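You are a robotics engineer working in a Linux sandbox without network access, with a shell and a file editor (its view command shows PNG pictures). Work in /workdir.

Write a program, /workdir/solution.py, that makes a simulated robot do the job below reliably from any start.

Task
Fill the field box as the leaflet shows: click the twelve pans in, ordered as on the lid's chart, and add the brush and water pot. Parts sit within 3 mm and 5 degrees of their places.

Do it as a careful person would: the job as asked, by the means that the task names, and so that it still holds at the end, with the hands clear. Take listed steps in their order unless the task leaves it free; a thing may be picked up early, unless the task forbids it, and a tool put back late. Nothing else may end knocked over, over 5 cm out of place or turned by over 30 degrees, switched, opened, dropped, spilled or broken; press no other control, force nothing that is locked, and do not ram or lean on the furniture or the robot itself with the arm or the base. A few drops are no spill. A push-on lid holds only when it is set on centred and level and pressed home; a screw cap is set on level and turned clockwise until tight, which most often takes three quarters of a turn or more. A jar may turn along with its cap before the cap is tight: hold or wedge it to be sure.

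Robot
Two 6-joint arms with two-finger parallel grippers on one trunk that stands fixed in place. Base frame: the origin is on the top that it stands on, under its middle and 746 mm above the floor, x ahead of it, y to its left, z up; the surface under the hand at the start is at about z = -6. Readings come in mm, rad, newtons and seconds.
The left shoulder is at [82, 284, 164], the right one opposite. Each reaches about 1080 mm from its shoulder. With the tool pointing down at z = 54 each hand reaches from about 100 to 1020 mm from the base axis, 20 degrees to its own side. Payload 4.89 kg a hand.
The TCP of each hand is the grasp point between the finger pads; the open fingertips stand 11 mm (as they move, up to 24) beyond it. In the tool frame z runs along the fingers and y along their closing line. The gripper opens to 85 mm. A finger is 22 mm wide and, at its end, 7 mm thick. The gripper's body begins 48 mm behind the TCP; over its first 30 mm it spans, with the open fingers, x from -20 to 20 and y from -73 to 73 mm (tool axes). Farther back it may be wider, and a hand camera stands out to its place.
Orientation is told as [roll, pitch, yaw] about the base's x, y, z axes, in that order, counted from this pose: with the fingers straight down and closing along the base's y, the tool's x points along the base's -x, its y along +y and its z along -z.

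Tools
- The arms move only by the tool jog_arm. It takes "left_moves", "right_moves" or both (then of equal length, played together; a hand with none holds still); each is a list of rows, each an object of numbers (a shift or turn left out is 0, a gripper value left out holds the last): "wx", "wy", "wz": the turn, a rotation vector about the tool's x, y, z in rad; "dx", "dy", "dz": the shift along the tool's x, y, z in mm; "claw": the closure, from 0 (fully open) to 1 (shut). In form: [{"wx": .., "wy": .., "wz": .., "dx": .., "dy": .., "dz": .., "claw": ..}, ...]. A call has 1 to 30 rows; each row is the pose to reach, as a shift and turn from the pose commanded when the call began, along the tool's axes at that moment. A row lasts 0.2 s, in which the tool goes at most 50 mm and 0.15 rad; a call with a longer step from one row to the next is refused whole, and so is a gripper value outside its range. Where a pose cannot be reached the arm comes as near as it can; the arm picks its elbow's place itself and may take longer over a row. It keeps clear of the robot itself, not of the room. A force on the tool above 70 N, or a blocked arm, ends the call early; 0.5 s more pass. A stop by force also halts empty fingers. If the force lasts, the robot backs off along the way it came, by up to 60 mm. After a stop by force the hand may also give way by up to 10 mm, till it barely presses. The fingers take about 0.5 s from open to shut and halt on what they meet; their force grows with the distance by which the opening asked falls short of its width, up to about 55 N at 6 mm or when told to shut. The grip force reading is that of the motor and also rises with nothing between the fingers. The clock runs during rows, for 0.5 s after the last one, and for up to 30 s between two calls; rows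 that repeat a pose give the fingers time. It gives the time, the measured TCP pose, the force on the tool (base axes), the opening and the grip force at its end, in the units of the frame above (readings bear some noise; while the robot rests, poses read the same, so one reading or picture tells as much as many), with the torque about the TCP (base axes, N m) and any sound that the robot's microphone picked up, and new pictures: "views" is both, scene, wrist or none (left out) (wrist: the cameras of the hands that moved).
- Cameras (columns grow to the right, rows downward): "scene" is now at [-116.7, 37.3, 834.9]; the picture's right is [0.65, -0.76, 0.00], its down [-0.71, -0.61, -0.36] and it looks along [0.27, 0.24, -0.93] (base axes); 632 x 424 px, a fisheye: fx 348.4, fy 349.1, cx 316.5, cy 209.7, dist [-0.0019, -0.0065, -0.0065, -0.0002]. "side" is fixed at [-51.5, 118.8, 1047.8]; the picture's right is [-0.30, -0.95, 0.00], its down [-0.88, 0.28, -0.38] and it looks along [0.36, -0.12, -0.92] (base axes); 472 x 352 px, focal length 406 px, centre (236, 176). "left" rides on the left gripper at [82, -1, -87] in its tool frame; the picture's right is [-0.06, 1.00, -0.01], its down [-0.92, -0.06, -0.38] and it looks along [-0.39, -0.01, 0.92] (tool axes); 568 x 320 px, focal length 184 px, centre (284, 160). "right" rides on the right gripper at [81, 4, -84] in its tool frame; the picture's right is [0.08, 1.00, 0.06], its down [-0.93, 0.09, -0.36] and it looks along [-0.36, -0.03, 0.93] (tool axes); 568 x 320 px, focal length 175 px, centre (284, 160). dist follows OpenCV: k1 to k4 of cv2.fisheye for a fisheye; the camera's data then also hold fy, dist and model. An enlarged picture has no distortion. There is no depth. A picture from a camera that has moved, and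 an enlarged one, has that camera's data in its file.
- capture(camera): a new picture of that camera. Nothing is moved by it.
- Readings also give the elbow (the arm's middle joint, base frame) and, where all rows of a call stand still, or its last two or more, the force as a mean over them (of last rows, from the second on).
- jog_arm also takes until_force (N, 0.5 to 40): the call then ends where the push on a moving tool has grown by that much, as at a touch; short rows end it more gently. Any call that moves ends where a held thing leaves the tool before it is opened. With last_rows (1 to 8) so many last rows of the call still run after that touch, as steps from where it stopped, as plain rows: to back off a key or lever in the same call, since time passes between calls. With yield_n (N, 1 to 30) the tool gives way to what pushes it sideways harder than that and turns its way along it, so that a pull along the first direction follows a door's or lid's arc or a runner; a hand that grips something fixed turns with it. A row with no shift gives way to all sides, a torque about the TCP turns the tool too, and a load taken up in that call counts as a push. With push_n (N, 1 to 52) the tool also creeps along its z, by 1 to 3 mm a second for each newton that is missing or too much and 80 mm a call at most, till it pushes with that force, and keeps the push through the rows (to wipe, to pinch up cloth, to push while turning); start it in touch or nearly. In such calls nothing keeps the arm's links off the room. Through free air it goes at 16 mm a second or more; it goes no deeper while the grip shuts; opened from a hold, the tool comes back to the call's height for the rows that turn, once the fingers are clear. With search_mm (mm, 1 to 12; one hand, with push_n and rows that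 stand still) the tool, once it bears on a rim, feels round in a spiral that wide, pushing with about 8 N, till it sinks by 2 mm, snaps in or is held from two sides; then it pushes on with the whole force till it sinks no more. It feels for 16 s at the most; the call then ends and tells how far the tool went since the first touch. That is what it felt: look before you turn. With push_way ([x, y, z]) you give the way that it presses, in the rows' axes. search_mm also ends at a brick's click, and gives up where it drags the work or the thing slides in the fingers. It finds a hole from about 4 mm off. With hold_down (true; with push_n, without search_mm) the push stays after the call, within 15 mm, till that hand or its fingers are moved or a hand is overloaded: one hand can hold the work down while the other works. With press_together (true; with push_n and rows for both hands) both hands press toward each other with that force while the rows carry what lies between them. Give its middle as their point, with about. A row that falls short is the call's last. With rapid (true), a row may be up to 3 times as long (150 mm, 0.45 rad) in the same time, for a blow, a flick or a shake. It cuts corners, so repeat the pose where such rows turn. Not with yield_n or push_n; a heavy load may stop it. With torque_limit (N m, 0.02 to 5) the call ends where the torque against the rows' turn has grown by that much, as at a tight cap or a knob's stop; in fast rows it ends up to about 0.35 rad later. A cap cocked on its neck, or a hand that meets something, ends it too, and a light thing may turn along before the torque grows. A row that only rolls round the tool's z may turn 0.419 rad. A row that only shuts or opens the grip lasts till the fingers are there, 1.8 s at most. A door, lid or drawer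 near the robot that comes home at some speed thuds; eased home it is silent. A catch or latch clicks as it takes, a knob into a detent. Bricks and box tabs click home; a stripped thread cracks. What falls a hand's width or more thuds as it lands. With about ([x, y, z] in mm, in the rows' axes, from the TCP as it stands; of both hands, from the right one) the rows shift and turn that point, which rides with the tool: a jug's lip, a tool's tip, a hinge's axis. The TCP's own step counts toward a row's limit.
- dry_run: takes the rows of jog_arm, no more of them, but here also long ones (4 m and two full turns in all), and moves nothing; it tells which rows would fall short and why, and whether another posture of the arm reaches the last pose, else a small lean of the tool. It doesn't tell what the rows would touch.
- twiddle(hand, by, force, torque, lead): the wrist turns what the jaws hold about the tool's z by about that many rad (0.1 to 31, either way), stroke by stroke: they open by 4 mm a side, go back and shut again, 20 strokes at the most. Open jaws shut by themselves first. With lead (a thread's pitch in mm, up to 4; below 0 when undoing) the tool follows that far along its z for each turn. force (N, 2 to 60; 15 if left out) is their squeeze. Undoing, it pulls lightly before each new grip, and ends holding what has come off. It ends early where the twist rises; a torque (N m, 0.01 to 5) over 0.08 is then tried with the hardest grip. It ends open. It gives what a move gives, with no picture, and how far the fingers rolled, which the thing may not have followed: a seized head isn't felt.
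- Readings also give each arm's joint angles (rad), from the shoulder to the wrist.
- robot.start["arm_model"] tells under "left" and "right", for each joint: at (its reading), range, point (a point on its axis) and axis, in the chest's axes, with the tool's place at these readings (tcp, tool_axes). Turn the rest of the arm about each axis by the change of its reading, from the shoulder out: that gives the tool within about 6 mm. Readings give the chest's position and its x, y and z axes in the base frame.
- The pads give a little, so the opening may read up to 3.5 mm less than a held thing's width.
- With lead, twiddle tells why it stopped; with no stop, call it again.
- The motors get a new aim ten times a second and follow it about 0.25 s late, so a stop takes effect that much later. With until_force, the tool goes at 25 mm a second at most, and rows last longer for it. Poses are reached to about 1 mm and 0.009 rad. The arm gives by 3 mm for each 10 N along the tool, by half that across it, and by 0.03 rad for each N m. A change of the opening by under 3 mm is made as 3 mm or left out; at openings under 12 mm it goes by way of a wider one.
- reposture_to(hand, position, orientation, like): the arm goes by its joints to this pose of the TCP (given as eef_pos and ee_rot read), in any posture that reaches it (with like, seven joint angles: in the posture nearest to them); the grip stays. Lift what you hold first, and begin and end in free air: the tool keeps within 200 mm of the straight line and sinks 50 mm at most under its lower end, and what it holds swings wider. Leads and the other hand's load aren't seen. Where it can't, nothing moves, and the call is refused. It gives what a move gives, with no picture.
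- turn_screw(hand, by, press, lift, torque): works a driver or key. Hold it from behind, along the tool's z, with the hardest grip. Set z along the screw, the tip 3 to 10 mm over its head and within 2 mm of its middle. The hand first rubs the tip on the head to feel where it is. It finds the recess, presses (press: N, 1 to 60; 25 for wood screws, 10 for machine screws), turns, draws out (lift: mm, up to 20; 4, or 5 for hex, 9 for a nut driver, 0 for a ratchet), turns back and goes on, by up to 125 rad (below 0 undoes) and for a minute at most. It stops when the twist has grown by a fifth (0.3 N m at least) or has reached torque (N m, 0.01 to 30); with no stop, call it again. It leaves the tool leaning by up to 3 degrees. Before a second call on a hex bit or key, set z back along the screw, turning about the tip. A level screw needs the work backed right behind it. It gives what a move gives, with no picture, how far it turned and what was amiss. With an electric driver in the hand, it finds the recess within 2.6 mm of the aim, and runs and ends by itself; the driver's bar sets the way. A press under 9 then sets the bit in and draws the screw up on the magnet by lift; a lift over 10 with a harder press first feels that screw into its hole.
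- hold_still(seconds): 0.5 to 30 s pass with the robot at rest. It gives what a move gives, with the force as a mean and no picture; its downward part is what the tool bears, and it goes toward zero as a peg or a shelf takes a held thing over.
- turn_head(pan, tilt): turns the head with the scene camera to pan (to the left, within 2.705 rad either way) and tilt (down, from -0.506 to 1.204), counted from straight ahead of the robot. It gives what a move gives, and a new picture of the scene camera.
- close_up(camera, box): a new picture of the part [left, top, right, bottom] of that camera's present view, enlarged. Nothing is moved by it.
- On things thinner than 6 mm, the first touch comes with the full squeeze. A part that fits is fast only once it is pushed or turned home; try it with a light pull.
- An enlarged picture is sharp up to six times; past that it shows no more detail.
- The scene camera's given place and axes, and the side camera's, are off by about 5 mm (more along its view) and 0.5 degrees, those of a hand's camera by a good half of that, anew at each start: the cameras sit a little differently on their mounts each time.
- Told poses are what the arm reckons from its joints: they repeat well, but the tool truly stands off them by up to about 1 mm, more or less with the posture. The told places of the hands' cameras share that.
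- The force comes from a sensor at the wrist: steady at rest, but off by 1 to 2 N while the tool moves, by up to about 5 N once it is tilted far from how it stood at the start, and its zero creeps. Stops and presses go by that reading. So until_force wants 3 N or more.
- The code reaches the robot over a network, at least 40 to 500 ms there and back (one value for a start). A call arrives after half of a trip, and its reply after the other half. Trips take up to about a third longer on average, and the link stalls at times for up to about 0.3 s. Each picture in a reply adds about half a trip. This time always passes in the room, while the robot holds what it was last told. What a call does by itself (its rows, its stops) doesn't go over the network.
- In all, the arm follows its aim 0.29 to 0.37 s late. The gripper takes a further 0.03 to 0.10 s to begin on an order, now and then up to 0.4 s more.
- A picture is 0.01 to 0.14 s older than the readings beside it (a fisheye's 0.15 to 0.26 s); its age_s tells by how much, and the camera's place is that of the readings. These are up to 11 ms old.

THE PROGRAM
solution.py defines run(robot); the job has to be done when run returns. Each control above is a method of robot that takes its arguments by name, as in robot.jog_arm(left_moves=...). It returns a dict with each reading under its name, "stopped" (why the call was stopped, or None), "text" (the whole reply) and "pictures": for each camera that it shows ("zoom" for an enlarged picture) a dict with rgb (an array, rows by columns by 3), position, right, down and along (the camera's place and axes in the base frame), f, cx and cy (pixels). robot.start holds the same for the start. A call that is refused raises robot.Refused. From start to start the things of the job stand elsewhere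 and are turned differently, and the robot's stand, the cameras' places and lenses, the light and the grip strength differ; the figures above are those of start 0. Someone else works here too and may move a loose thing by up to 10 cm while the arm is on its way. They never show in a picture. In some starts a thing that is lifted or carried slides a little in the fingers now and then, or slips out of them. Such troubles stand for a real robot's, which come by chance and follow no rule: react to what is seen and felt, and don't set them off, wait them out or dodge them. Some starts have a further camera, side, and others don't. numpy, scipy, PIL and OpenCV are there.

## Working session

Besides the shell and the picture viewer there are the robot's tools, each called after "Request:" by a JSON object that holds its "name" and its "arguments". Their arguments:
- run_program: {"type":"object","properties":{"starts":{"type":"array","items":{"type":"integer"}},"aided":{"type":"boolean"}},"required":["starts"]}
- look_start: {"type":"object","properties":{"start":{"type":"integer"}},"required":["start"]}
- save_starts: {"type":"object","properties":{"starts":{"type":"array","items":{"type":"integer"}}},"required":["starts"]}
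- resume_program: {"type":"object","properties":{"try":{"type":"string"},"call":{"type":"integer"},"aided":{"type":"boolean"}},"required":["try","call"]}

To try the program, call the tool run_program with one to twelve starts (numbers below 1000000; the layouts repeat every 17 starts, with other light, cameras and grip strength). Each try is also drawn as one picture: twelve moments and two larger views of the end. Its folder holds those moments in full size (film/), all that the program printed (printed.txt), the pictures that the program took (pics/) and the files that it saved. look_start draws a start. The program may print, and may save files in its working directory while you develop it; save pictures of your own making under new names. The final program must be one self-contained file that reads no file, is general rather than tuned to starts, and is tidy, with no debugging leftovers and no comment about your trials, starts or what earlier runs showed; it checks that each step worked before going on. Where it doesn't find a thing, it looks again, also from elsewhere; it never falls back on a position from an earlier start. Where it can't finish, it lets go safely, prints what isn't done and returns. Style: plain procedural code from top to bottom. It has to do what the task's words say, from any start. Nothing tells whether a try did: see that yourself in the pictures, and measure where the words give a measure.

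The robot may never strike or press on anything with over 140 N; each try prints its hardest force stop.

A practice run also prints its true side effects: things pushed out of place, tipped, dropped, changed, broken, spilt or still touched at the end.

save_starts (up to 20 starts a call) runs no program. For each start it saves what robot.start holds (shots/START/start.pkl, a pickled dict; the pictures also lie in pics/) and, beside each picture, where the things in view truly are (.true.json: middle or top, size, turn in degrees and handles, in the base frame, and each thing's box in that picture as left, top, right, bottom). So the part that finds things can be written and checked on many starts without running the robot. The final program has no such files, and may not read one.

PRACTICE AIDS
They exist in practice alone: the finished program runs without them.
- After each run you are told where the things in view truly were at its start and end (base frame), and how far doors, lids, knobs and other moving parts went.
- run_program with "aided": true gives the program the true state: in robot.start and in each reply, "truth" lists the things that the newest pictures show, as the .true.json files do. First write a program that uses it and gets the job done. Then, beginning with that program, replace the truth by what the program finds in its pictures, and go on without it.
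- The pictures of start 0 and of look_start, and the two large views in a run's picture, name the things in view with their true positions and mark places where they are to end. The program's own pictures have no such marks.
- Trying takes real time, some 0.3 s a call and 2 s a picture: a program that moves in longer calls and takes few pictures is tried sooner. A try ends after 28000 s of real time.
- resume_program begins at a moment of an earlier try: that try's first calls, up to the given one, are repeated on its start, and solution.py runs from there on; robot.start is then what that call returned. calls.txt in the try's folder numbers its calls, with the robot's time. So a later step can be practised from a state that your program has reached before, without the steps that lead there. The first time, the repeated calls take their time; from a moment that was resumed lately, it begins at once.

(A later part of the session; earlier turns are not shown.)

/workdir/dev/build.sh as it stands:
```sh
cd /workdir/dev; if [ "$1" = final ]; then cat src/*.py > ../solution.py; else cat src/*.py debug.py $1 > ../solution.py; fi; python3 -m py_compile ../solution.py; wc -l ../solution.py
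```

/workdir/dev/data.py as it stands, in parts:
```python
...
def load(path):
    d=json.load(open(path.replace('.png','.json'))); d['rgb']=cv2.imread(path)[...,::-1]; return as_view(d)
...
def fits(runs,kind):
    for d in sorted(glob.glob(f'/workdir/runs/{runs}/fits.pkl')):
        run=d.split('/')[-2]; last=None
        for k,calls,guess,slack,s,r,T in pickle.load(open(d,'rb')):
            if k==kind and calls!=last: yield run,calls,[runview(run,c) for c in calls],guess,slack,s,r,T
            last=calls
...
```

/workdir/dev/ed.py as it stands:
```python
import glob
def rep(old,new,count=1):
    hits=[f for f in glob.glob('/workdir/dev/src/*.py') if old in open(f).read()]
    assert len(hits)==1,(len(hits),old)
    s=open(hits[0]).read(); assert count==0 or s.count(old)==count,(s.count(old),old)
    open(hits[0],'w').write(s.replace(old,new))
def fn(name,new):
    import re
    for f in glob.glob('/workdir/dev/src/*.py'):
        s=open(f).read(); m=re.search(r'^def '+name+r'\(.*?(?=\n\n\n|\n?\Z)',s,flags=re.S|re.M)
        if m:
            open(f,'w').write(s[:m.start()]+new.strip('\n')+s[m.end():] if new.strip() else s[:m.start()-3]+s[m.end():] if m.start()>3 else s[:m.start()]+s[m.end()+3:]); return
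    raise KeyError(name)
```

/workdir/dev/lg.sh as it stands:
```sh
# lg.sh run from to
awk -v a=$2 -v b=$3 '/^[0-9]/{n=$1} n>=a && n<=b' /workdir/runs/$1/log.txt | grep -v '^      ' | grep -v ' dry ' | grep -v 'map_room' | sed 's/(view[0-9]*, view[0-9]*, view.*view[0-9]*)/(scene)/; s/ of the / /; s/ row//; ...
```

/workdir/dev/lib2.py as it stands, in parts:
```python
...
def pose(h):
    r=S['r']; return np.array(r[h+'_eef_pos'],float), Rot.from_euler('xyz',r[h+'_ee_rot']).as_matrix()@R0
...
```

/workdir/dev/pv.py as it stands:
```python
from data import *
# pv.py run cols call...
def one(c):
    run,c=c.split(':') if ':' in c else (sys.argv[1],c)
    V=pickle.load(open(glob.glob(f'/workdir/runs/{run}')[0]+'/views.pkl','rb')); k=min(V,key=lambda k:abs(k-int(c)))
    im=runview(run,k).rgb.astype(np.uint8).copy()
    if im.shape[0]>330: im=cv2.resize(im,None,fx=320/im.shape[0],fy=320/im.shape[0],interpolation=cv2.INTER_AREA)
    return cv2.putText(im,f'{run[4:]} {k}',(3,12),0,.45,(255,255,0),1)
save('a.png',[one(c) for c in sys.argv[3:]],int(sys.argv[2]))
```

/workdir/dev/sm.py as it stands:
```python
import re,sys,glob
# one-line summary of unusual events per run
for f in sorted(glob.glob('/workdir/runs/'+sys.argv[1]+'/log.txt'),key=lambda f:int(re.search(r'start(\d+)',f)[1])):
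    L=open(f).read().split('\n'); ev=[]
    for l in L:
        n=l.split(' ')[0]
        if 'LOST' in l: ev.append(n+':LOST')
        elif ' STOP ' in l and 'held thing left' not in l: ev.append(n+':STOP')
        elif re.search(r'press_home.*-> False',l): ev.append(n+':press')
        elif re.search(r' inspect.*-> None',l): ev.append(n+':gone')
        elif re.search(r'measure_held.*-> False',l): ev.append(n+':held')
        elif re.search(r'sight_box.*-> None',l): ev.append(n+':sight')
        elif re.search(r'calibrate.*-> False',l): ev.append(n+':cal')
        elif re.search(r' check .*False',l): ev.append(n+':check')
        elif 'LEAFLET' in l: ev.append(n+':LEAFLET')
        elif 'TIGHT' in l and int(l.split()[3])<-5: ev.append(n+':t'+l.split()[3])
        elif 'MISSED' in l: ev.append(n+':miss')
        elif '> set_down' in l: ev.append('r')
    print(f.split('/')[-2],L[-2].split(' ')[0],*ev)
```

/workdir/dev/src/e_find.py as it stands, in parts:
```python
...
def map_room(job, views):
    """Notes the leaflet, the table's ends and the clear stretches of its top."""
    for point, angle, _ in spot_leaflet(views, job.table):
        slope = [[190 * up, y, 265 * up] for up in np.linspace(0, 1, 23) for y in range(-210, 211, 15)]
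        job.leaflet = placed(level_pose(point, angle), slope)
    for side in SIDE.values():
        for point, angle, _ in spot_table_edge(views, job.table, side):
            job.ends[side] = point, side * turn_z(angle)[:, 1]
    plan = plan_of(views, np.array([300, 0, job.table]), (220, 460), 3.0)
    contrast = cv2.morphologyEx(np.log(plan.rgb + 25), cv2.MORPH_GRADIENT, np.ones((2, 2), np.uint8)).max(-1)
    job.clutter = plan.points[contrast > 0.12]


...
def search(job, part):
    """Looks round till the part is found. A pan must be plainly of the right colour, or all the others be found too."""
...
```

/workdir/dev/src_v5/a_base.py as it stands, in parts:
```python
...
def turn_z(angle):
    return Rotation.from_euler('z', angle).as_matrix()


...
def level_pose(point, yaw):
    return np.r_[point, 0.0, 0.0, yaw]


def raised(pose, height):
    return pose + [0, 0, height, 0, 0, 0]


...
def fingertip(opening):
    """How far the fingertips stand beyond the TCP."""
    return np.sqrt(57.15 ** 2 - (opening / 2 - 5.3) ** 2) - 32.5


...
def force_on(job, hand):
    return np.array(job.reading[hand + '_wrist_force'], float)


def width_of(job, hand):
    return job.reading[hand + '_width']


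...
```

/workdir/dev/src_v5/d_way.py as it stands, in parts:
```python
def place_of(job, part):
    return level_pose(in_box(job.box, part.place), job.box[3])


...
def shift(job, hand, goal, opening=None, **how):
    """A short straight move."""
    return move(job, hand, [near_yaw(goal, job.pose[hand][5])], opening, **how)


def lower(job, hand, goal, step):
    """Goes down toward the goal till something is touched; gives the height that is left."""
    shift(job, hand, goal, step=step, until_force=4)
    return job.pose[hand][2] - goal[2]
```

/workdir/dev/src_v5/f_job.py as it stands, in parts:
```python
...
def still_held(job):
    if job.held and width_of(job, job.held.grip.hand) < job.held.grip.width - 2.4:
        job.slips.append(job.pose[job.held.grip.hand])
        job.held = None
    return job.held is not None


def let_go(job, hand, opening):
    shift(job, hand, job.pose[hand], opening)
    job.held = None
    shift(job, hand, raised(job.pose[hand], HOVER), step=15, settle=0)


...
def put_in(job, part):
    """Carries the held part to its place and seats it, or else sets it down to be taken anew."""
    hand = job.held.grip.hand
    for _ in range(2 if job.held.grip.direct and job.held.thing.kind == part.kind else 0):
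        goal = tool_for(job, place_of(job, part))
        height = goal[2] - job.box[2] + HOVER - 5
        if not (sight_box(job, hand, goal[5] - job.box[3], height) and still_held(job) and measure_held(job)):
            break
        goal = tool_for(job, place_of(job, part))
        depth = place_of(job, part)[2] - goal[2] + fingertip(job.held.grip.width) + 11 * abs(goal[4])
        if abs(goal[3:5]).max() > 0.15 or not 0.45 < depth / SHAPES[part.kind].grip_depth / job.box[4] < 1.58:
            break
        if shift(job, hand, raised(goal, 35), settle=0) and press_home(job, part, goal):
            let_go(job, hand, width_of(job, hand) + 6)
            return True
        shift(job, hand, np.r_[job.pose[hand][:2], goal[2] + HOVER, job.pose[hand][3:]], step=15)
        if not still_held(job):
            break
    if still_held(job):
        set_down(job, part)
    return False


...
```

Request:
{"name": "run_program", "arguments": {"starts": [102,103,104,108,111,113], "aided": true}}

```text
start 102: the program ran to its end; ended at 1228 s after 1035 calls; force stops 0; side effects: none; picture: runs/037_start102/film.png
truly, at the start (base frame, mm): field box middle [291.0, 66.0, 4.0], turned -100.0 degrees; travel brush middle [305.0, 467.0, 0.0], turned 172.0 degrees; steel water pot middle [436.0, -62.0, 10.0], turned -48.0 degrees; primrose paint pan middle [188.0, -319.0, -1.0], turned -76.0 degrees; marigold paint pan middle [391.0, -202.0, 6.0], turned 177.0 degrees; vermilion paint pan middle [417.0, 361.0, 5.0], turned 164.0 degrees; magenta paint pan middle [323.0, 309.0, 5.0], turned 50.0 degrees; violet paint pan middle [129.0, 206.0, -1.0], turned -83.0 degrees; cobalt paint pan middle [311.0, -204.0, 6.0], turned 119.0 degrees;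 turquoise paint pan middle [387.0, -127.0, 6.0], turned 169.0 degrees; leaf green paint pan middle [413.0, 266.0, 5.0], turned -41.0 degrees; buff paint pan middle [134.0, 117.0, -1.0], turned -39.0 degrees; sepia paint pan middle [418.0, 480.0, -1.0], turned 144.0 degrees; slate paint pan middle [311.0, -149.0, 6.0], turned -16.0 degrees; lamp black paint pan middle [166.0, 252.0, -1.0], turned 76.0 degrees; field box leaflet middle [621.0, 74.0, 127.0], turned -102.0 degrees
truly, at the end (base frame, mm): field box middle [290.0, 61.0, 4.0], turned -99.0 degrees; travel brush middle [294.0, 82.0, 11.0], turned -100.0 degrees; steel water pot middle [277.0, -21.0, 15.0], turned 33.0 degrees; primrose paint pan middle [331.0, 134.0, 5.0], turned -99.0 degrees; marigold paint pan middle [327.0, 112.0, 5.0], turned -99.0 degrees; vermilion paint pan middle [324.0, 91.0, 5.0], turned 81.0 degrees; magenta paint pan middle [320.0, 69.0, 5.0], turned -99.0 degrees; violet paint pan middle [316.0, 47.0, 5.0], turned -99.0 degrees; cobalt paint pan middle [313.0, 25.0, 5.0], turned -100.0 degrees; turquoise paint pan middle [275.0, 143.0, 5.0], turned 81.0 degrees; leaf green paint pan middle [272.0, 122.0, 5.0], turned -99.0 degrees; buff paint pan middle [268.0, 100.0, 5.0], turned -100.0 degrees; sepia paint pan middle [264.0, 78.0, 5.0], turned 80.0 degrees; slate paint pan middle [261.0, 56.0, 5.0], turned 81.0 degrees; lamp black paint pan middle [257.0, 34.0, 5.0], turned -100.0 degrees; field box leaflet middle [621.0, 74.0, 127.0], turned -102.0 degrees
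truly, parts that move: field box lid turns from 0 (shut) to 180 (open) degrees: 180 at the start, 180 to 180 on the way, 180 at the end
The field box is filled.

start 103: the program ran to its end; ended at 761 s after 590 calls; force stops 0; side effects: none; picture: runs/037_start103/film.png
truly, at the start (base frame, mm): field box middle [317.0, -16.0, 7.0], turned -84.0 degrees; travel brush middle [376.0, 241.0, 13.0], turned 29.0 degrees; steel water pot middle [328.0, -352.0, 20.0], turned 167.0 degrees; primrose paint pan middle [167.0, -103.0, 2.0], turned 154.0 degrees; marigold paint pan middle [289.0, -254.0, 8.0], turned 100.0 degrees; vermilion paint pan middle [301.0, -303.0, 8.0], turned -54.0 degrees; magenta paint pan middle [364.0, -310.0, 8.0], turned 151.0 degrees; violet paint pan middle [230.0, 364.0, 2.0], turned -106.0 degrees; cobalt paint pan middle [353.0, 184.0, 8.0], turned 171.0 degrees; turquoise paint pan middle [104.0, -62.0, 2.0], turned -45.0 degrees; leaf green paint pan middle [297.0, 248.0, 8.0], turned 94.0 degrees; buff paint pan middle [468.0, -214.0, 2.0], turned 146.0 degrees; sepia paint pan middle [350.0, -246.0, 8.0], turned 21.0 degrees; slate paint pan middle [207.0, 188.0, 8.0], turned 5.0 degrees; lamp black paint pan middle [459.0, 168.0, 2.0], turned 22.0 degrees; field box leaflet middle [615.0, 15.0, 129.0], turned -88.0 degrees
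truly, at the end (base frame, mm): field box middle [322.0, -18.0, 7.0], turned -91.0 degrees; travel brush middle [323.0, 8.0, 14.0], turned -91.0 degrees; steel water pot middle [320.0, -105.0, 18.0], turned -97.0 degrees; primrose paint pan middle [353.0, 65.0, 8.0], turned -91.0 degrees; marigold paint pan middle [353.0, 42.0, 8.0], turned 89.0 degrees; vermilion paint pan middle [352.0, 19.0, 8.0], turned -91.0 degrees; magenta paint pan middle [352.0, -4.0, 8.0], turned 89.0 degrees; violet paint pan middle [352.0, -28.0, 8.0], turned -91.0 degrees; cobalt paint pan middle [351.0, -51.0, 8.0], turned 89.0 degrees; turquoise paint pan middle [294.0, 66.0, 8.0], turned 89.0 degrees; leaf green paint pan middle [293.0, 43.0, 8.0], turned 89.0 degrees; buff paint pan middle [293.0, 20.0, 8.0], turned 89.0 degrees; sepia paint pan middle [293.0, -4.0, 8.0], turned 89.0 degrees; slate paint pan middle [292.0, -27.0, 8.0], turned -91.0 degrees; lamp black paint pan middle [292.0, -50.0, 8.0], turned 89.0 degrees
truly, parts that move: field box lid turns from 0 (shut) to 180 (open) degrees: 180 at the start, 180 to 180 on the way, 180 at the end
The field box is filled.

start 104: the program ran to its end; ended at 998 s after 604 calls; force stops 0; side effects: none; picture: runs/037_start104/film.png
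truly, at the start (base frame, mm): field box middle [299.0, -109.0, 5.0], turned -90.0 degrees; travel brush middle [332.0, 267.0, 14.0], turned 144.0 degrees; steel water pot middle [71.0, -109.0, 12.0], turned -59.0 degrees; primrose paint pan middle [471.0, -218.0, 1.0], turned -1.0 degrees; marigold paint pan middle [372.0, 165.0, 6.0], turned 79.0 degrees; vermilion paint pan middle [355.0, -292.0, 7.0], turned 12.0 degrees; magenta paint pan middle [303.0, -267.0, 7.0], turned 42.0 degrees; violet paint pan middle [124.0, -48.0, 1.0], turned -88.0 degrees; cobalt paint pan middle [226.0, -433.0, 7.0], turned -8.0 degrees; turquoise paint pan middle [331.0, 308.0, 1.0], turned -63.0 degrees; leaf green paint pan middle [388.0, 102.0, 6.0], turned -37.0 degrees; buff paint pan middle [327.0, -355.0, 7.0], turned 3.0 degrees; sepia paint pan middle [470.0, 51.0, 1.0], turned 74.0 degrees; slate paint pan middle [367.0, -334.0, 7.0], turned 38.0 degrees; lamp black paint pan middle [160.0, 80.0, 1.0], turned -119.0 degrees; field box leaflet middle [623.0, -77.0, 128.0], turned -85.0 degrees
truly, at the end (base frame, mm): field box middle [299.0, -111.0, 5.0], turned -89.0 degrees; travel brush middle [298.0, -86.0, 13.0], turned -89.0 degrees; steel water pot middle [301.0, -194.0, 17.0], turned 33.0 degrees; primrose paint pan middle [326.0, -30.0, 7.0], turned 91.0 degrees; marigold paint pan middle [327.0, -52.0, 7.0], turned -89.0 degrees; vermilion paint pan middle [327.0, -75.0, 7.0], turned 91.0 degrees; magenta paint pan middle [328.0, -97.0, 7.0], turned 91.0 degrees; violet paint pan middle [328.0, -119.0, 7.0], turned -89.0 degrees; cobalt paint pan middle [329.0, -142.0, 7.0], turned 91.0 degrees; turquoise paint pan middle [269.0, -31.0, 7.0], turned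 91.0 degrees; leaf green paint pan middle [270.0, -53.0, 7.0], turned 91.0 degrees; buff paint pan middle [270.0, -76.0, 7.0], turned 91.0 degrees; sepia paint pan middle [271.0, -98.0, 7.0], turned 91.0 degrees; slate paint pan middle [271.0, -120.0, 7.0], turned 91.0 degrees; lamp black paint pan middle [272.0, -143.0, 7.0], turned 91.0 degrees; field box leaflet middle [626.0, -77.0, 128.0], turned -86.0 degrees
truly, parts that move: field box lid turns from 0 (shut) to 180 (open) degrees: 180 at the start, 180 to 180 on the way, 180 at the end
The field box is filled.

start 108: the program ran to its end; ended at 777 s after 600 calls; force stops 0; side effects: none; picture: runs/037_start108/film.png
truly, at the start (base frame, mm): field box middle [307.0, 14.0, 3.0], turned -92.0 degrees; travel brush middle [263.0, 369.0, 12.0], turned 68.0 degrees; steel water pot middle [530.0, -242.0, 10.0], turned -130.0 degrees; primrose paint pan middle [413.0, -82.0, -2.0], turned 88.0 degrees; marigold paint pan middle [371.0, -161.0, 5.0], turned -136.0 degrees; vermilion paint pan middle [350.0, 216.0, 4.0], turned 33.0 degrees; magenta paint pan middle [329.0, -183.0, 5.0], turned -6.0 degrees; violet paint pan middle [461.0, 163.0, -2.0], turned -135.0 degrees; cobalt paint pan middle [384.0, -229.0, 5.0], turned 77.0 degrees; turquoise paint pan middle [448.0, 252.0, -2.0], turned 145.0 degrees; leaf green paint pan middle [288.0, 185.0, 4.0], turned 172.0 degrees; buff paint pan middle [328.0, -408.0, -2.0], turned -10.0 degrees; sepia paint pan middle [116.0, 12.0, -2.0], turned 106.0 degrees; slate paint pan middle [290.0, 235.0, 4.0], turned -171.0 degrees; lamp black paint pan middle [293.0, -261.0, 5.0], turned 166.0 degrees; field box leaflet middle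 [624.0, 67.0, 126.0], turned -83.0 degrees
truly, at the end (base frame, mm): field box middle [306.0, 18.0, 3.0], turned -91.0 degrees; travel brush middle [307.0, 45.0, 11.0], turned -91.0 degrees; steel water pot middle [305.0, -70.0, 15.0], turned -131.0 degrees; primrose paint pan middle [337.0, 101.0, 4.0], turned 89.0 degrees; marigold paint pan middle [337.0, 78.0, 4.0], turned -91.0 degrees; vermilion paint pan middle [336.0, 54.0, 4.0], turned -91.0 degrees; magenta paint pan middle [336.0, 31.0, 4.0], turned -91.0 degrees; violet paint pan middle [336.0, 8.0, 4.0], turned -91.0 degrees; cobalt paint pan middle [335.0, -15.0, 4.0], turned 89.0 degrees; turquoise paint pan middle [278.0, 102.0, 4.0], turned 89.0 degrees; leaf green paint pan middle [277.0, 79.0, 4.0], turned 89.0 degrees; buff paint pan middle [277.0, 56.0, 4.0], turned 89.0 degrees; sepia paint pan middle [277.0, 32.0, 4.0], turned 89.0 degrees; slate paint pan middle [276.0, 9.0, 4.0], turned 89.0 degrees; lamp black paint pan middle [276.0, -14.0, 4.0], turned -91.0 degrees
truly, parts that move: field box lid turns from 0 (shut) to 180 (open) degrees: 180 at the start, 180 to 180 on the way, 180 at the end
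The field box is filled.

start 111: the program ran to its end; ended at 909 s after 658 calls; force stops 0; side effects: none; picture: runs/037_start111/film.png
truly, at the start (base frame, mm): field box middle [286.0, -93.0, 3.0], turned -92.0 degrees; travel brush middle [376.0, 295.0, -1.0], turned -37.0 degrees; steel water pot middle [62.0, -62.0, 10.0], turned 83.0 degrees; primrose paint pan middle [448.0, -242.0, -1.0], turned -156.0 degrees; marigold paint pan middle [351.0, -279.0, 5.0], turned 30.0 degrees; vermilion paint pan middle [380.0, 93.0, 4.0], turned 166.0 degrees; magenta paint pan middle [297.0, -266.0, 5.0], turned -54.0 degrees; violet paint pan middle [280.0, 210.0, 4.0], turned 76.0 degrees; cobalt paint pan middle [315.0, -363.0, 5.0], turned 87.0 degrees; turquoise paint pan middle [465.0, 44.0, -1.0], turned 173.0 degrees; leaf green paint pan middle [353.0, 190.0, 4.0], turned 37.0 degrees; buff paint pan middle [551.0, -312.0, -1.0], turned -17.0 degrees; sepia paint pan middle [226.0, 332.0, -1.0], turned 165.0 degrees; slate paint pan middle [340.0, -326.0, 5.0], turned 130.0 degrees; lamp black paint pan middle [131.0, 59.0, -1.0], turned 20.0 degrees; field box leaflet middle [608.0, -65.0, 127.0], turned -93.0 degrees
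truly, at the end (base frame, mm): field box middle [289.0, -90.0, 3.0], turned -92.0 degrees; travel brush middle [290.0, -65.0, 11.0], turned -92.0 degrees; steel water pot middle [286.0, -172.0, 15.0], turned 35.0 degrees; primrose paint pan middle [320.0, -12.0, 5.0], turned -92.0 degrees; marigold paint pan middle [319.0, -34.0, 5.0], turned 88.0 degrees; vermilion paint pan middle [318.0, -56.0, 5.0], turned 88.0 degrees; magenta paint pan middle [317.0, -78.0, 5.0], turned -92.0 degrees; violet paint pan middle [317.0, -100.0, 5.0], turned 87.0 degrees; cobalt paint pan middle [316.0, -122.0, 5.0], turned 88.0 degrees; turquoise paint pan middle [264.0, -10.0, 5.0], turned 88.0 degrees; leaf green paint pan middle [263.0, -32.0, 5.0], turned 88.0 degrees; buff paint pan middle [262.0, -54.0, 5.0], turned -91.0 degrees; sepia paint pan middle [261.0, -76.0, 5.0], turned -92.0 degrees; slate paint pan middle [260.0, -98.0, 5.0], turned -92.0 degrees; lamp black paint pan middle [259.0, -120.0, 5.0], turned -92.0 degrees
truly, parts that move: field box lid turns from 0 (shut) to 180 (open) degrees: 180 at the start, 180 to 180 on the way, 180 at the end
The field box is filled.

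start 113: the program ran to its end; ended at 1086 s after 872 calls; force stops 0; side effects: none; picture: runs/037_start113/film.png
truly, at the start (base frame, mm): field box middle [296.0, -84.0, 1.0], turned -88.0 degrees; travel brush middle [280.0, 295.0, -3.0], turned 178.0 degrees; steel water pot middle [42.0, -159.0, 8.0], turned -167.0 degrees; primrose paint pan middle [345.0, -501.0, -4.0], turned 97.0 degrees; marigold paint pan middle [279.0, 147.0, 2.0], turned 1.0 degrees; vermilion paint pan middle [392.0, -286.0, 2.0], turned 156.0 degrees; magenta paint pan middle [384.0, -338.0, 2.0], turned 28.0 degrees; violet paint pan middle [291.0, -313.0, 2.0], turned -1.0 degrees; cobalt paint pan middle [347.0, -271.0, 2.0], turned 65.0 degrees; turquoise paint pan middle [212.0, 187.0, 2.0], turned 159.0 degrees; leaf green paint pan middle [342.0, 112.0, 2.0], turned 135.0 degrees; buff paint pan middle [440.0, -182.0, -4.0], turned 84.0 degrees; sepia paint pan middle [171.0, -181.0, -4.0], turned 90.0 degrees; slate paint pan middle [360.0, 213.0, 2.0], turned -107.0 degrees; lamp black paint pan middle [457.0, 81.0, -4.0], turned -170.0 degrees; field box leaflet middle [594.0, -100.0, 123.0], turned -93.0 degrees
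truly, at the end (base frame, mm): field box middle [296.0, -81.0, 1.0], turned -89.0 degrees; travel brush middle [296.0, -56.0, 9.0], turned -88.0 degrees; steel water pot middle [299.0, -171.0, 13.0], turned -77.0 degrees; primrose paint pan middle [324.0, 4.0, 2.0], turned -89.0 degrees; marigold paint pan middle [325.0, -20.0, 2.0], turned -88.0 degrees; vermilion paint pan middle [326.0, -43.0, 2.0], turned -89.0 degrees; magenta paint pan middle [326.0, -67.0, 2.0], turned 91.0 degrees; violet paint pan middle [327.0, -90.0, 2.0], turned -88.0 degrees; cobalt paint pan middle [327.0, -114.0, 2.0], turned 92.0 degrees; turquoise paint pan middle [264.0, 3.0, 2.0], turned 91.0 degrees; leaf green paint pan middle [265.0, -21.0, 2.0], turned 91.0 degrees; buff paint pan middle [265.0, -45.0, 2.0], turned 92.0 degrees; sepia paint pan middle [266.0, -68.0, 2.0], turned 92.0 degrees; slate paint pan middle [266.0, -92.0, 2.0], turned 91.0 degrees; lamp black paint pan middle [267.0, -116.0, 2.0], turned -89.0 degrees; field box leaflet middle [594.0, -100.0, 123.0], turned -93.0 degrees
truly, parts that move: field box lid turns from 0 (shut) to 180 (open) degrees: 180 at the start, 179.7 to 180 on the way, 180 at the end
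The field box is filled.
```

```bash
cd /workdir; ls runs/037_start102 runs/037_start102/film; python3 dev/sm.py '037*'; grep -h 'LEAFLET\|TIGHT' runs/037_start104/log.txt | head -20
```

```text
runs/037_start102:
calls.txt
film
film.png
fits.pkl
log.txt
pics
printed.txt
solution.py
views.pkl

runs/037_start102/film:
00_0s.png
01_43s.png
02_76s.png
03_144s.png
04_206s.png
05_291s.png
06_410s.png
07_564s.png
08_737s.png
09_907s.png
10_1064s.png
11_1228s.png
037_start102 1033 r 239:sight 239:LOST r 352:sight 352:LOST r r r r
037_start103 588
037_start104 602 r 395:LEAFLET 574:STOP
037_start108 598
037_start111 656 r 429:gone 429:miss
037_start113 870 r 411:press r 563:miss 578:miss r r
395 LEAFLET MOVED [623.0, -77.0, 128.0] [626.0, -77.0, 128.0]
```

```bash
cd /workdir; sh dev/lg.sh 037_start104 360 397 170 | grep -v ' fit \|notice'; sh dev/lg.sh 037_start104 0 70 170 | grep -c . ; grep map_room runs/037_start104/log.txt | cut -c1-20,90-250; sh dev/lg.sh 037_start113 395 450 170 | grep -v 'notice'
```

```text
360 approach grip left w28 yaw -0.65 lean 0 slide 0 sp 10 rise 0 True 
366 inspect pan[388.6 103.0 12.0 0 0 2.493]#7:0.05/0.30 ERR leaf g [0.6 1.0 1.0] -0 tilt 0 
369 approach grip left w28 yaw 2.49 lean 0 slide 0 sp 10 rise 0 True 
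371 lower left [385.5 105.4 31.0 0 0 2.493] 3 -> 0.31 
373 pick_up pan 2 front pan[389.6 101.7 9.1 0 0 2.495]#7:0.03/0.30 ERR leaf g [1.6 -1.3 -55.8] -0 tilt 0 -> True 
373 width 28.4 28.38 17.4
377 sight_box left 0.00 80.15 -> view377 [299.0 -85.2 0.9 -1.559 0.946] 
378 measure_held -> True [-5.5 0.6 -18.9 0.005 -0.003 0.009] 
380 jog left [269.6, -57.3, 45.9] [-0.8, 0.1, -0.1] 28.4 
381 jog left [269.5, -56.7, 31.5] [-0.6, 0.6, -1.9] 28.4 SNAP touch
381 lower left [269.5 -57.6 26.2 -0.005 0.003 -1.569] 1.50 -> 5.34 
382 jog left [269.2, -57.1, 31.8] [-0.8, 2.8, -2.6] 28.4 
383 jog left [269.2, -57.1, 31.8] [-0.8, 2.7, -2.4] 28.4 
383 press_home pan 2 front [269.5 -57.6 30.2 -0.005 0.003 -1.569] -> True 
383 let_go width 28.4
385 put_in pan 2 front -> True 
388 sight_box left 0.00 100 85 -> view388 [298.2 -85.2 0.9 -1.553 0.946] 
389 check (pan 2 front) -> None [True_] 
389 fill_in pan 2 front -> None 
389 > fill_in pan 4 front
391 approach grip left w28 yaw -1.85 lean 0 slide 0 sp 10 rise 0 True 
395 LEAFLET MOVED [623.0, -77.0, 128.0] [626.0, -77.0, 128.0]
397 inspect pan[470.1 51.2 4.8 0 0 1.291]#8:0.04/0.20 ERR sepia [0.1 0.2 -1.2] -0 tilt 0 
32
13 map_room  (view6,-77.0 0.0](([520.0 540.0 0.0], [0.0 1.0 0.0]), ([520.0 -676.0 0.0], [-0.0 -1.0 -0.0]))8203 (5.1s)
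61 map_room  (view540.5 -84.5 -4.9](([520.0 536.0 -4.9], [0.0 1.0 0.0]), ([520.0 -686.0 -4.9], [-0.0 -1.0 -0.0]))8214 (5.0s)
395 jog left [263.8, -26.4, 40.5] [-0.8, -1.6, 0.6] 30.0 
396 jog left [263.7, -26.7, 26.5] [-1.2, -0.3, 1.0] 30.0 touch
396 lower left [263.8 -26.4 20.4 -0.001 0 -1.542] 1.50 -> 6.06 
397 jog left [263.8, -26.7, 26.5] [-1.0, -0.6, 1.1] 30.0 
398 jog left [263.9, -26.9, 26.4] [-1.8, 0.0, 5.8] 30.0 
399 jog left [263.8, -26.8, 26.4] [-0.1, -0.7, 10.5] 30.0 
400 jog left [263.7, -26.7, 26.4] [-0.8, 0.0, 16.1] 30.0 
401 jog left [263.9, -26.9, 26.3] [-2.0, 0.9, 23.8] 30.0 
402 jog left [264.1, -26.8, 26.3] [-2.4, -0.3, 28.6] 30.0 
403 jog left [264.2, -26.8, 26.2] [-1.4, 0.4, 33.6] 30.0 
404 jog left [264.2, -26.9, 26.2] [-2.2, 1.1, 39.1] 30.0 
405 jog left [264.2, -26.8, 26.0] [-3.0, -0.1, 44.1] 30.0 
406 jog left [264.4, -26.7, 24.7] [-3.3, -0.5, 44.6] 30.0 
407 jog left [263.8, -26.4, 23.3] [-3.9, 0.7, 47.7] 30.0 
408 jog left [263.6, -26.4, 23.3] [-3.0, 2.7, 53.0] 30.0 
409 jog left [263.6, -26.3, 23.3] [-3.4, 0.7, 57.6] 30.0 
410 jog left [263.6, -26.3, 23.3] [-4.5, 1.9, 62.6] 30.0 
411 jog left [263.9, -26.6, 24.1] [-0.6, -1.2, 3.6] 30.0 
411 press_home pan 2 front [263.8 -26.4 24.4 -0.001 0 -1.542] -> False 
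415 sight_box left -0.00 77.89 -> view415 [295.2 -56.3 -3.5 -1.540 1.001] 
416 fit pan (view416) moved [-0.6 0.4 2.7 -0.002 -0.063 0.001] q 1.00 ERR leaf g [-0.1 0.6 0.4] -0 tilt 4
416 measure_held -> True [-5.0 -0.5 -14.2 -0.003 -0.062 -3.140] 
416 > set_down pan 2 front
419 jog left [180.7, 15.6, 16.6] [0.3, -0.4, 0.1] 30.0 touch
419 lower left [180.6 15.9 9.5 -0.003 -0.062 -1.572] 3 -> 7.08 
419 let_go width 30.0
421 set_down pan 2 front -> None 
421 put_in pan 2 front -> False 
423 approach grip left w30 yaw -1.57 lean 0 slide 0 sp 10 rise 0 True 
429 fit pan (view426, view429) moved [-0.7 0.1 -1.6 -0.007 -0.013 0.005] q 1.00 ERR leaf g [-0.3 0.4 0.0] 1 tilt 0
429 fit pan (view426, view429) moved [-4.7 0.4 -9.5 -0.006 -0.014 0.005] q 1.00 ERR leaf g [-0.3 0.4 0.0] 1 tilt 0
429 fit pan (view426, view429) moved [-8.7 0.8 -17.5 -0.007 -0.011 0.004] q 1.00 ERR leaf g [-0.3 0.4 0.0] 1 tilt 0
429 inspect pan[180.6 19.3 1.2 0 0 1.583]#7:0.08/0.29 ERR leaf g [-0.4 0.3 0.0] 1 tilt 0 
431 approach grip left w30 yaw -1.56 lean 0 slide 0 sp 10 rise 0 True 
433 lower left [180.7 15.3 19.8 0 0 -1.559] 3 -> -0.13 
435 pick_up pan 2 front pan[180.2 19.7 2.1 0 0 1.571]#7:0.03/0.32 ERR leaf g [0.2 -0.3 -54.1] 0 tilt 1 -> True 
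435 width 30.4 30.03 19.7
438 sight_box left -0.00 79.60 -> view438 [295.6 -56.3 -3.5 -1.539 1.001] 
439 fit pan (view439) moved [0.8 0.1 0.3 -0.004 0.004 0.003] q 1.00 ERR leaf g [-0.7 0.1 1.0] -0 tilt 1
439 measure_held -> True [-5.0 -0.0 -18.2 0.001 -0.003 -3.138] 
441 jog left [265.1, -26.2, 41.9] [0.8, -1.0, 0.4] 30.4 
442 jog left [264.3, -26.4, 27.1] [0.2, -0.3, 1.4] 30.4 touch
442 lower left [264.4 -26.7 21.8 0.001 -0.003 -1.543] 1.50 -> 5.30 
443 jog left [264.3, -26.4, 27.2] [0.0, -0.6, 0.3] 30.4 
444 jog left [264.4, -26.5, 27.1] [-0.9, 0.1, 4.9] 30.4 
445 jog left [264.4, -26.5, 27.1] [-2.0, 1.6, 10.5] 30.4 
446 jog left [264.4, -26.5, 27.0] [-0.8, 2.5, 15.3] 30.4 
447 jog left [264.5, -26.4, 27.0] [-1.3, 1.6, 22.9] 30.4 
448 jog left [264.4, -26.4, 27.0] [0.1, 2.5, 28.2] 30.4 
449 jog left [264.4, -26.3, 26.9] [-0.2, 0.5, 32.5] 30.4 
450 jog left [264.4, -26.3, 26.9] [-1.4, 1.6, 37.7] 30.4 
```

```bash
cd /workdir; sh dev/lg.sh 037_start113 450 460 170; cat > dev/pf.py <<'E'
import re,sys,glob
for f in sorted(glob.glob('/workdir/runs/'+sys.argv[1]+'/log.txt'),key=lambda f:int(re.search(r'start(\d+)',f)[1])):
    out=[];rows=[]
    for l in open(f):
        if ' lower ' in l: rows=[]
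        m=re.search(r'jog \w+ \[(.*?)\] \[(.*?)\]',l)
        if m: rows.append((float(m[1].split(',')[2]),float(m[2].split(',')[2]),'SNAP' in l))
        if 'press_home  pan' in l:
            pre=[r for r in rows[:[r[2] for r in rows].index(True)]] if any(r[2] for r in rows) else rows
            out.append(f"{max([r[1] for r in pre],default=0):.0f}"+('' if 'True' in l else '!')+(f"(s{pre[0][0]-min(r[0] for r in pre):.1f})" if pre and pre[0][0]-min(r[0] for r in pre)>0.9 else ''))
    print(f.split('/')[-2],*out)
E
python3 dev/pf.py '03[2347]*'; cd dev; cat > t5.py <<'E'
from data import *
for d in sorted(glob.glob('/workdir/runs/03[2347]*')):
    F=pickle.load(open(d+'/fits.pkl','rb')); t=F[0][-1]['field box leaflet']
    l=[x for x in open(d+'/log.txt') if 'map_room' in x]
    p=[np.array(re.search(r'None \[(.*?)\]',x)[1].split(),float) for x in l[1:4]]
    a=np.radians(t['yaw']+90)
    print(d[-12:],t['centre'],t.get('size'),t['yaw'],*[((q-t['centre'])@turn_z(a))[:2] for q in p])
E
python3 t5.py
```

```text
450 jog left [264.4, -26.3, 26.9] [-1.4, 1.6, 37.7] 30.4 
451 jog left [264.5, -26.3, 26.8] [-1.9, 0.0, 42.4] 30.0 
452 jog left [264.0, -26.2, 25.3] [-1.4, 1.1, 44.5] 30.0 SNAP 
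453 jog left [264.2, -26.2, 25.3] [0.0, -0.7, 0.1] 30.4 
453 press_home pan 2 front [264.4 -26.7 25.8 0.001 -0.003 -1.543] -> True 
453 let_go width 30.4
455 put_in pan 2 front -> True 
458 sight_box left 0.00 100 85 -> view458 [295.5 -56.4 -3.5 -1.539 1.001] 
459 fit pan (view459) moved [-0.1 -0.0 0.2 -0.008 -0.010 -0.010] q 1.00 ERR leaf g [0.1 0.2 0.6] 0 tilt 0
459 check (pan 2 front) -> None [True_] 
459 fill_in pan 2 front -> None 
459 > fill_in pan 4 front
032_start1 1 1 -3 -2 6 1 -2 6 1 -3 6 1
033_start3 39 45 46 45 41 43 40 40 26 42 14 33
033_start4 16 21 16 11 11 14 10 16 6 11 -3 10
033_start5 -2 5 -1 6 2(s1.3) -3 -4 5 -0 -2 -3 0
033_start7 28 24 22 33 22 35 40 24 32 25 22 27
033_start8 6 4 4 -3 11 -3 9 6 5 4 5 6
033_start10 7(s1.6) 15 5(s1.0) 15 14 16 16 5 17 12 11 12
034_start11 15 11 16 21 17 17 6 16 24
034_start12 42 40 34 39 40 40 36 39 46 40 27(s1.6) 37
034_start13 27 44 29 16! 16 33 23 -1! 23 15 28 23 20 33
034_start14 23 28 29 27 14 22 38 21 15 22 27 27
034_start15 14 10 19 15 17 11 17 27 16 16 16 24
034_start16 10 10 10 5 5 9 5 5 4 5 5 5
037_start102 6 11 6 12 5 7 11 7 6 21(s2.3) 13 10
037_start103 10 10 10 15 15 15 15 11 11 5 15 15
037_start104 5 4 5 6 6 4 5 -2 11 6 6 5
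037_start108 10 32 22 24 15 16 11 25 16 32 21 29
037_start111 16 17 18 22 11 14(s1.5) 22 16 12 31 12(s2.4) 16
037_start113 42 42 44 44 39 41 40(s1.9) 63!(s3.2) 42 44(s2.6) 46 41 44
s/032_start1 [615.0, 15.0, 129.0] [420.0, 193.0, 265.0] -88.0 [-92.07  -0.29] [-92.07  -0.29] [-92.07  -0.29]
/033_start10 [642.0, -111.0, 131.0] [420.0, 193.0, 265.0] -97.0 [-92.35  -2.78] [-92.17  -4.26]
s/033_start3 [552.0, 34.0, 128.0] [420.0, 193.0, 265.0] -101.0 [-91.37   3.63] [-91.37   3.63] [-91.37   3.63]
s/033_start4 [601.0, -57.0, 132.0] [420.0, 193.0, 265.0] -84.0 [-92.46  -4.36]
s/033_start5 [575.0, 125.0, 125.0] [420.0, 193.0, 265.0] -81.0 [-92.15  -0.09] [-92.15  -0.09]
s/033_start7 [621.0, -14.0, 131.0] [420.0, 193.0, 265.0] -85.0 [-90.68   1.91]
s/033_start8 [657.0, 6.0, 126.0] [420.0, 193.0, 265.0] -93.0 [-92.24   2.18] [-92.24   2.18] [-92.24   2.18]
/034_start11 [594.0, -100.0, 123.0] [420.0, 193.0, 265.0] -93.0 [-95.29   3.02] [-95.29   3.02]
/034_start12 [593.0, -23.0, 124.0] [420.0, 193.0, 265.0] -87.0 [-92.69  -1.15] [-92.69  -1.15] [-92.69  -1.15]
/034_start13 [567.0, -31.0, 132.0] [420.0, 193.0, 265.0] -93.0 [-90.79   3.25] [-90.79   3.25]
/034_start14 [625.0, -70.0, 129.0] [420.0, 193.0, 265.0] -85.0 [-103.38   23.1 ] [-102.02   21.47] [-98.32  12.12]
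/034_start15 [617.0, 85.0, 123.0] [420.0, 193.0, 265.0] -95.0 [-94.03  -3.71] [-92.54  -3.58]
/034_start16 [622.0, -3.0, 129.0] [420.0, 193.0, 265.0] -87.0 [-93.06   1.37]
037_start102 [621.0, 74.0, 127.0] [420.0, 193.0, 265.0] -102.0 [-91.53   2.53] [-91.84   3.99] [-91.84   3.99]
037_start103 [615.0, 15.0, 129.0] [420.0, 193.0, 265.0] -88.0 [-90.67  -3.34]
037_start104 [623.0, -77.0, 128.0] [420.0, 193.0, 265.0] -85.0 [-92.8    0.59]
037_start108 [624.0, 67.0, 126.0] [420.0, 193.0, 265.0] -83.0 [-92.78  -0.7 ]
037_start111 [608.0, -65.0, 127.0] [420.0, 193.0, 265.0] -93.0 [-94.19   1.07] [-94.19   1.07]
037_start113 [594.0, -100.0, 123.0] [420.0, 193.0, 265.0] -93.0 [-93.48  -2.9 ]
```

```bash
cd /workdir; sh dev/lg.sh 037_start104 60 110 150 | grep 'approach\|lower\|inspect\|set_down'; cd dev; cat > e.py <<'E'
from ed import *
rep("""        slope = [[190 * up, y, 265 * up] for up""","""        slope = [[190 * up - 7, y, 265 * up] for up""")
fn('press_home','''
def push(job, hand, unloaded, most, lowest):
    """Presses down step by step till there is a click, that much force or the tool is that low; then eases off."""
    aim = job.pose[hand][:3]
    for _ in range(16):
        force = force_on(job, hand) - unloaded
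        if 'snap' in job.heard or force[2] > most or job.pose[hand][2] < lowest:
            break
        # The arm bends sideways under the load, so each step also gives way to the side force.
        step = np.r_[force[:2] / 6, -2.2]
        shift(job, hand, job.pose[hand] + level_pose(step, 0), settle=0)
        aim = job.pose[hand][:3] if job.reading['stopped'] else aim + step
    sunk = job.pose[hand][2] < lowest
    shift(job, hand, job.pose[hand] + level_pose(job.pose[hand][:3] - aim, 0), step=4, settle=0)
    return sunk


def press_on_rim(job, part, hand):
    """For clips too stiff for the grip: lets go of the pan and presses on it with the fingertips."""
    let_go(job, hand, width_of(job, hand) + 6)
    top = raised(level_pose(place_of(job, part)[:3], job.pose[hand][5]), fingertip(15))
    shift(job, hand, raised(top, 12), 15)
    unloaded = force_on(job, hand)
    if lower(job, hand, raised(top, -2), 1) < 7:
        push(job, hand, unloaded, 58, top[2] - 2)


def press_home(job, part, goal):
    """Lowers the part into its place and presses, a pan till it clicks; tells whether it is home."""
    hand = job.held.grip.hand
    job.heard = ''
    if not shift(job, hand, raised(goal, 16)):
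        return False
    if part.kind == 'pot':
        shift(job, hand, raised(goal, 14), 0)
    unloaded = force_on(job, hand)
    on_edge = lower(job, hand, raised(goal, -4), 1.5) > 7
    if part.kind == 'pan':
        shift(job, hand, job.pose[hand], 0, settle=1)
    elif part.kind == 'pot' and on_edge:
        shift(job, hand, job.pose[hand], push_n=8, search_mm=5)
    sunk = push(job, hand, unloaded, 15, goal[2] + 3.5) and still_held(job)
    if part.kind != 'pan':
        return sunk
    if sunk:
        push(job, hand, unloaded, 50, goal[2])
        if 'snap' not in job.heard and still_held(job):
            press_on_rim(job, part, hand)
    part.clicked = 'snap' in job.heard
    return part.clicked
''')
rep("""            let_go(job, hand, width_of(job, hand) + 6)
            return True
""","""            if job.held:
                let_go(job, hand, width_of(job, hand) + 6)
            return True
""")
E
python3 e.py; cat x_few.py; cat > x_t.py <<'E'

_push = push
def push(job, hand, unloaded, most, lowest):
    return _push(job, hand, unloaded, 20 if most == 50 else most, lowest)
_lp = list_parts
def list_parts(): return _lp()[:8]
E
sh build.sh x_t.py; python3 lint.py
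```

```text
63 approach grip right w28 yaw -0.01 lean 0 slide 0 sp 10 rise 0 True 
69 inspect pan[471.1 -218.5 5.5 0 0 -0.019]#0:0.12/0.21 ERR primro [0.1 -0.5 -0.4] -0 tilt 0 
71 approach grip right w28 yaw -0.02 lean 0 slide 0 sp 10 rise 0 True 
73 lower right [475.1 -218.5 24.5 0 0 -0.019] 3 -> -0.12 
82 lower right [327.4 -24.9 25.6 0.002 -0.011 1.573] 1.50 -> 5.84 
97 approach grip left w28 yaw 1.38 lean 0 slide 0 sp 10 rise 0 True 
103 inspect pan[372.0 164.4 11.5 0 0 1.385]#1:0.12/0.26 ERR marigo [0.0 -0.6 0.6] 0 tilt 0 
105 approach grip left w28 yaw 1.39 lean 0 slide 0 sp 10 rise 0 True 
107 lower left [372.7 168.4 30.6 0 0 1.385] 3 -> 0.33 

_lp = list_parts
def list_parts(): return _lp()[:4]
1514 ../solution.py
long lines: []
```

Request:
{"name": "run_program", "arguments": {"starts": [113], "aided": true}}

```text
start 113: the program ran to its end; ended at 799 s after 648 calls; force stops 0; side effects: none; picture: runs/038_start113/film.png
truly, at the start (base frame, mm): field box middle [296.0, -84.0, 1.0], turned -88.0 degrees; travel brush middle [280.0, 295.0, -3.0], turned 178.0 degrees; steel water pot middle [42.0, -159.0, 8.0], turned -167.0 degrees; primrose paint pan middle [345.0, -501.0, -4.0], turned 97.0 degrees; marigold paint pan middle [279.0, 147.0, 2.0], turned 1.0 degrees; vermilion paint pan middle [392.0, -286.0, 2.0], turned 156.0 degrees; magenta paint pan middle [384.0, -338.0, 2.0], turned 28.0 degrees; violet paint pan middle [291.0, -313.0, 2.0], turned -1.0 degrees; cobalt paint pan middle [347.0, -271.0, 2.0], turned 65.0 degrees; turquoise paint pan middle [212.0, 187.0, 2.0], turned 159.0 degrees; leaf green paint pan middle [342.0, 112.0, 2.0], turned 135.0 degrees; buff paint pan middle [440.0, -182.0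, -4.0], turned 84.0 degrees; sepia paint pan middle [171.0, -181.0, -4.0], turned 90.0 degrees; slate paint pan middle [360.0, 213.0, 2.0], turned -107.0 degrees; lamp black paint pan middle [457.0, 81.0, -4.0], turned -170.0 degrees; field box leaflet middle [594.0, -100.0, 123.0], turned -93.0 degrees
truly, at the end (base frame, mm): field box middle [298.0, -80.0, 1.0], turned -89.0 degrees; travel brush middle [280.0, 295.0, -3.0], turned 178.0 degrees; steel water pot middle [42.0, -159.0, 8.0], turned -167.0 degrees; primrose paint pan middle [327.0, 6.0, 2.0], turned 91.0 degrees; marigold paint pan middle [327.0, -18.0, 2.0], turned -89.0 degrees; vermilion paint pan middle [328.0, -42.0, 2.0], turned 91.0 degrees; magenta paint pan middle [328.0, -65.0, 2.0], turned 91.0 degrees; violet paint pan middle [329.0, -89.0, 2.0], turned -89.0 degrees; cobalt paint pan middle [329.0, -113.0, 2.0], turned 92.0 degrees; turquoise paint pan middle [267.0, 5.0, 2.0], turned 91.0 degrees; leaf green paint pan middle [267.0, -19.0, 2.0], turned 91.0 degrees; buff paint pan middle [440.0, -182.0, -4.0], turned 84.0 degrees; sepia paint pan middle [171.0, -181.0, -4.0], turned 90.0 degrees; slate paint pan middle [360.0, 213.0, 2.0], turned -107.0 degrees; lamp black paint pan middle [457.0, 81.0, -4.0], turned -170.0 degrees; field box leaflet middle [594.0, -100.0, 123.0], turned -93.0 degrees
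truly, parts that move: field box lid turns from 0 (shut) to 180 (open) degrees: 180 at the start, 180 to 180 on the way, 180 at the end
The field box is filled.
```

```bash
cd /workdir; python3 dev/pf.py '038*'; python3 dev/sm.py '038*'; sh dev/lg.sh 038_start113 84 125 130 | grep -v 'notice'
```

```text
038_start113 43 43 44 44 40 40 38 44
038_start113 646 79:miss 98:gone 98:miss r r
98 blocks (scene) 245 (back[352.9 -485.4 0.4 0.006 0.039 1.320] ERR primro [86.8 25.4 -0.8] -21 tilt 0, 0.13)
98 inspect None (4.8s)
98 pick_up pan 1 back pan[345.4 -499.6 1.6 0 0 1.689]#0:0.05/0.22 ERR primro [79.4 11.4 0.4] -0 tilt 0 -> False (5.2s)
98 MISSED
108 follow_box (scene) -> True [294.9 -58.8 -3.3 -1.534 1.000] 
```

```bash
cd /workdir; sh dev/lg.sh 038_start113 125 160 110 | grep -v 'notice\| fit'; sh dev/lg.sh 037_start113 545 600 150 | grep -v 'notice\| fit'
```

```text
152 approach grip right w19 yaw 0.11 lean 0.35 slide 0 sp 10 rise 0 False 
158 inspect pan[266.1 -509.7 -0.2 0 0 1.695]#0:0.04/0.23 ERR primro [0.1 1.3 -1.4] 0 tilt 0 
551 approach grip left w30 yaw 1.26 lean 0 slide 0 sp 10 rise 0 True 
557 inspect pan[360.2 213.2 7.5 0 0 1.272]#10:0.01/0.29 ERR slate [0.2 0.2 0.2] -0 tilt 0 
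559 approach grip left w30 yaw 1.27 lean 0 slide 0 sp 10 rise 0 True 
561 jog left [361.5, 217.0, 30.5] [0.0, -0.1, 1.4] 40.4 touch
561 lower left [361.4 217.0 26.1 0 0 1.272] 3 -> 4.44 
561 let_go width 40.4
563 pick_up pan 5 front pan[366.5 213.4 4.7 0 0 1.259]#10:0.04/0.28 ERR slate [6.5 0.4 -2.5] -1 tilt 0 -> False 
563 MISSED
566 approach grip left w30 yaw -1.87 lean 0 slide 0 sp 10 rise 0 True 
572 inspect pan[359.9 213.2 6.9 0 0 1.273]#10:0.02/0.27 ERR slate [-0.1 0.2 -0.3] -0 tilt 0 
574 approach grip left w30 yaw -1.87 lean 0 slide 0 sp 10 rise 0 True 
576 jog left [358.7, 209.3, 31.1] [1.0, -1.1, 1.0] 40.0 touch
576 lower left [358.7 209.4 25.5 0 0 -1.868] 3 -> 5.57 
576 let_go width 40.0
578 pick_up pan 5 front pan[360.2 213.2 7.5 0 0 1.272]#10:0.01/0.29 ERR slate [0.2 0.2 0.2] -0 tilt 0 -> False 
578 MISSED
580 approach grip left w19 yaw -0.30 lean 0 slide 0 sp 10 rise 0 False 
586 inspect pan[359.8 213.2 7.8 0 0 1.270]#10:0.04/0.25 ERR slate [-0.2 0.2 0.6] -0 tilt 0 
588 approach grip left w19 yaw -0.30 lean 0 slide 0 sp 10 rise 0 False 
590 lower left [359.8 213.2 27.1 0 0 -0.300] 3 -> 0.08 
592 pick_up pan 5 front pan[359.9 213.2 6.9 0 0 1.273]#10:0.02/0.27 ERR slate [0.9 -0.8 -55.3] -0 tilt 0 -> True 
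592 width 19.2 19.04 18.4
592 > set_down pan 5 front
595 jog left [181.0, 19.7, 21.6] [0.7, -0.3, 0.8] 19.2 touch
595 lower left [180.3 20.5 14.4 0 0.002 -0.002] 3 -> 7.18 
595 let_go width 19.2
597 set_down pan 5 front -> None 
597 put_in pan 5 front -> False 
599 approach grip left w30 yaw 1.57 lean 0 slide 0 sp 10 rise 0 True 
```

```bash
cd /workdir; n=$(grep 'fill_in  pan 2 of the back row ->' runs/038_start113/log.txt | cut -d' ' -f1); sh dev/lg.sh 038_start113 $((n-30)) $n 110 | grep -v 'notice\| fit'; cd dev; python3 pv.py 037_start113 2 557 038_start113:$n
```

```text
286 sight_box left 0.01 80.12 -> view286 [292.6 -58.6 -3.5 -1.509 1.002] 
287 measure_held -> True [-4.7 0.5 -18.9 0.004 0.003 0.002] 
289 jog left [320.5, -25.4, 42.4] [-0.6, -0.1, 0.3] 30.0 
290 jog left [320.5, -26.2, 28.7] [-0.2, -0.8, 1.4] 30.0 touch
290 lower left [320.5 -25.9 22.5 -0.004 -0.003 -1.511] 1.50 -> 6.18 
291 jog left [320.5, -26.2, 28.7] [-0.4, -0.3, 1.3] 30.0 
292 jog left [320.5, -26.2, 28.7] [-0.5, -0.6, 1.3] 30.0 
293 jog left [320.6, -26.4, 28.7] [-0.8, 0.4, 5.8] 30.0 
294 jog left [320.8, -26.4, 28.6] [-1.9, 1.9, 11.0] 30.0 
295 jog left [320.7, -26.3, 28.6] [-0.7, -0.2, 15.5] 30.0 
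296 jog left [320.8, -26.3, 28.6] [-1.8, 1.1, 22.8] 30.0 
297 jog left [320.9, -26.3, 28.7] [-0.5, -0.2, 1.0] 30.0 
297 let_go width 30.0
298 jog left [320.9, -26.3, 28.7] [-0.2, -0.2, 0.7] 35.6 
299 jog left [320.4, -25.8, 83.6] [0.0, -1.0, -0.7] 35.6 
300 jog left [320.9, -21.8, 43.9] [-0.1, -0.6, 0.6] 14.8 
301 jog left [320.6, -20.9, 33.1] [0.5, -1.2, 0.8] 14.8 touch
301 lower left [320.6 -21.3 30.2 0 0 -1.510] 1 -> 2.92 
302 jog left [321.0, -21.3, 33.1] [-1.2, -0.5, 5.2] 14.8 
303 jog left [320.8, -21.4, 33.0] [-0.5, 1.4, 10.5] 14.8 
304 jog left [321.2, -21.4, 32.8] [-3.2, 2.7, 16.0] 14.8 
305 jog left [321.0, -21.2, 32.7] [-2.5, 1.1, 23.2] 14.8 
306 jog left [320.8, -21.2, 32.6] [-1.3, 1.6, 27.9] 14.8 
307 jog left [320.8, -21.2, 32.6] [-1.5, 3.2, 33.0] 14.8 
308 jog left [320.8, -21.0, 32.5] [-2.1, 1.2, 37.3] 15.2 
309 jog left [321.0, -21.0, 32.4] [-3.2, 1.7, 42.8] 15.2 
310 jog left [320.8, -20.6, 31.5] [-2.6, 1.0, 45.5] 15.2 SNAP 
311 jog left [320.9, -20.9, 31.8] [-1.1, 0.1, 3.3] 14.8 
311 press_home pan 2 back [320.5 -25.9 26.5 -0.004 -0.003 -1.511] -> True 
311 put_in pan 2 back -> True 
314 sight_box left 0.00 100 85 -> view314 [292.6 -58.8 -3.5 -1.509 1.002] 
315 check (pan 2 back) -> None [True_] 
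315 fill_in pan 2 back -> None 
315 > fill_in pan 4 back
```

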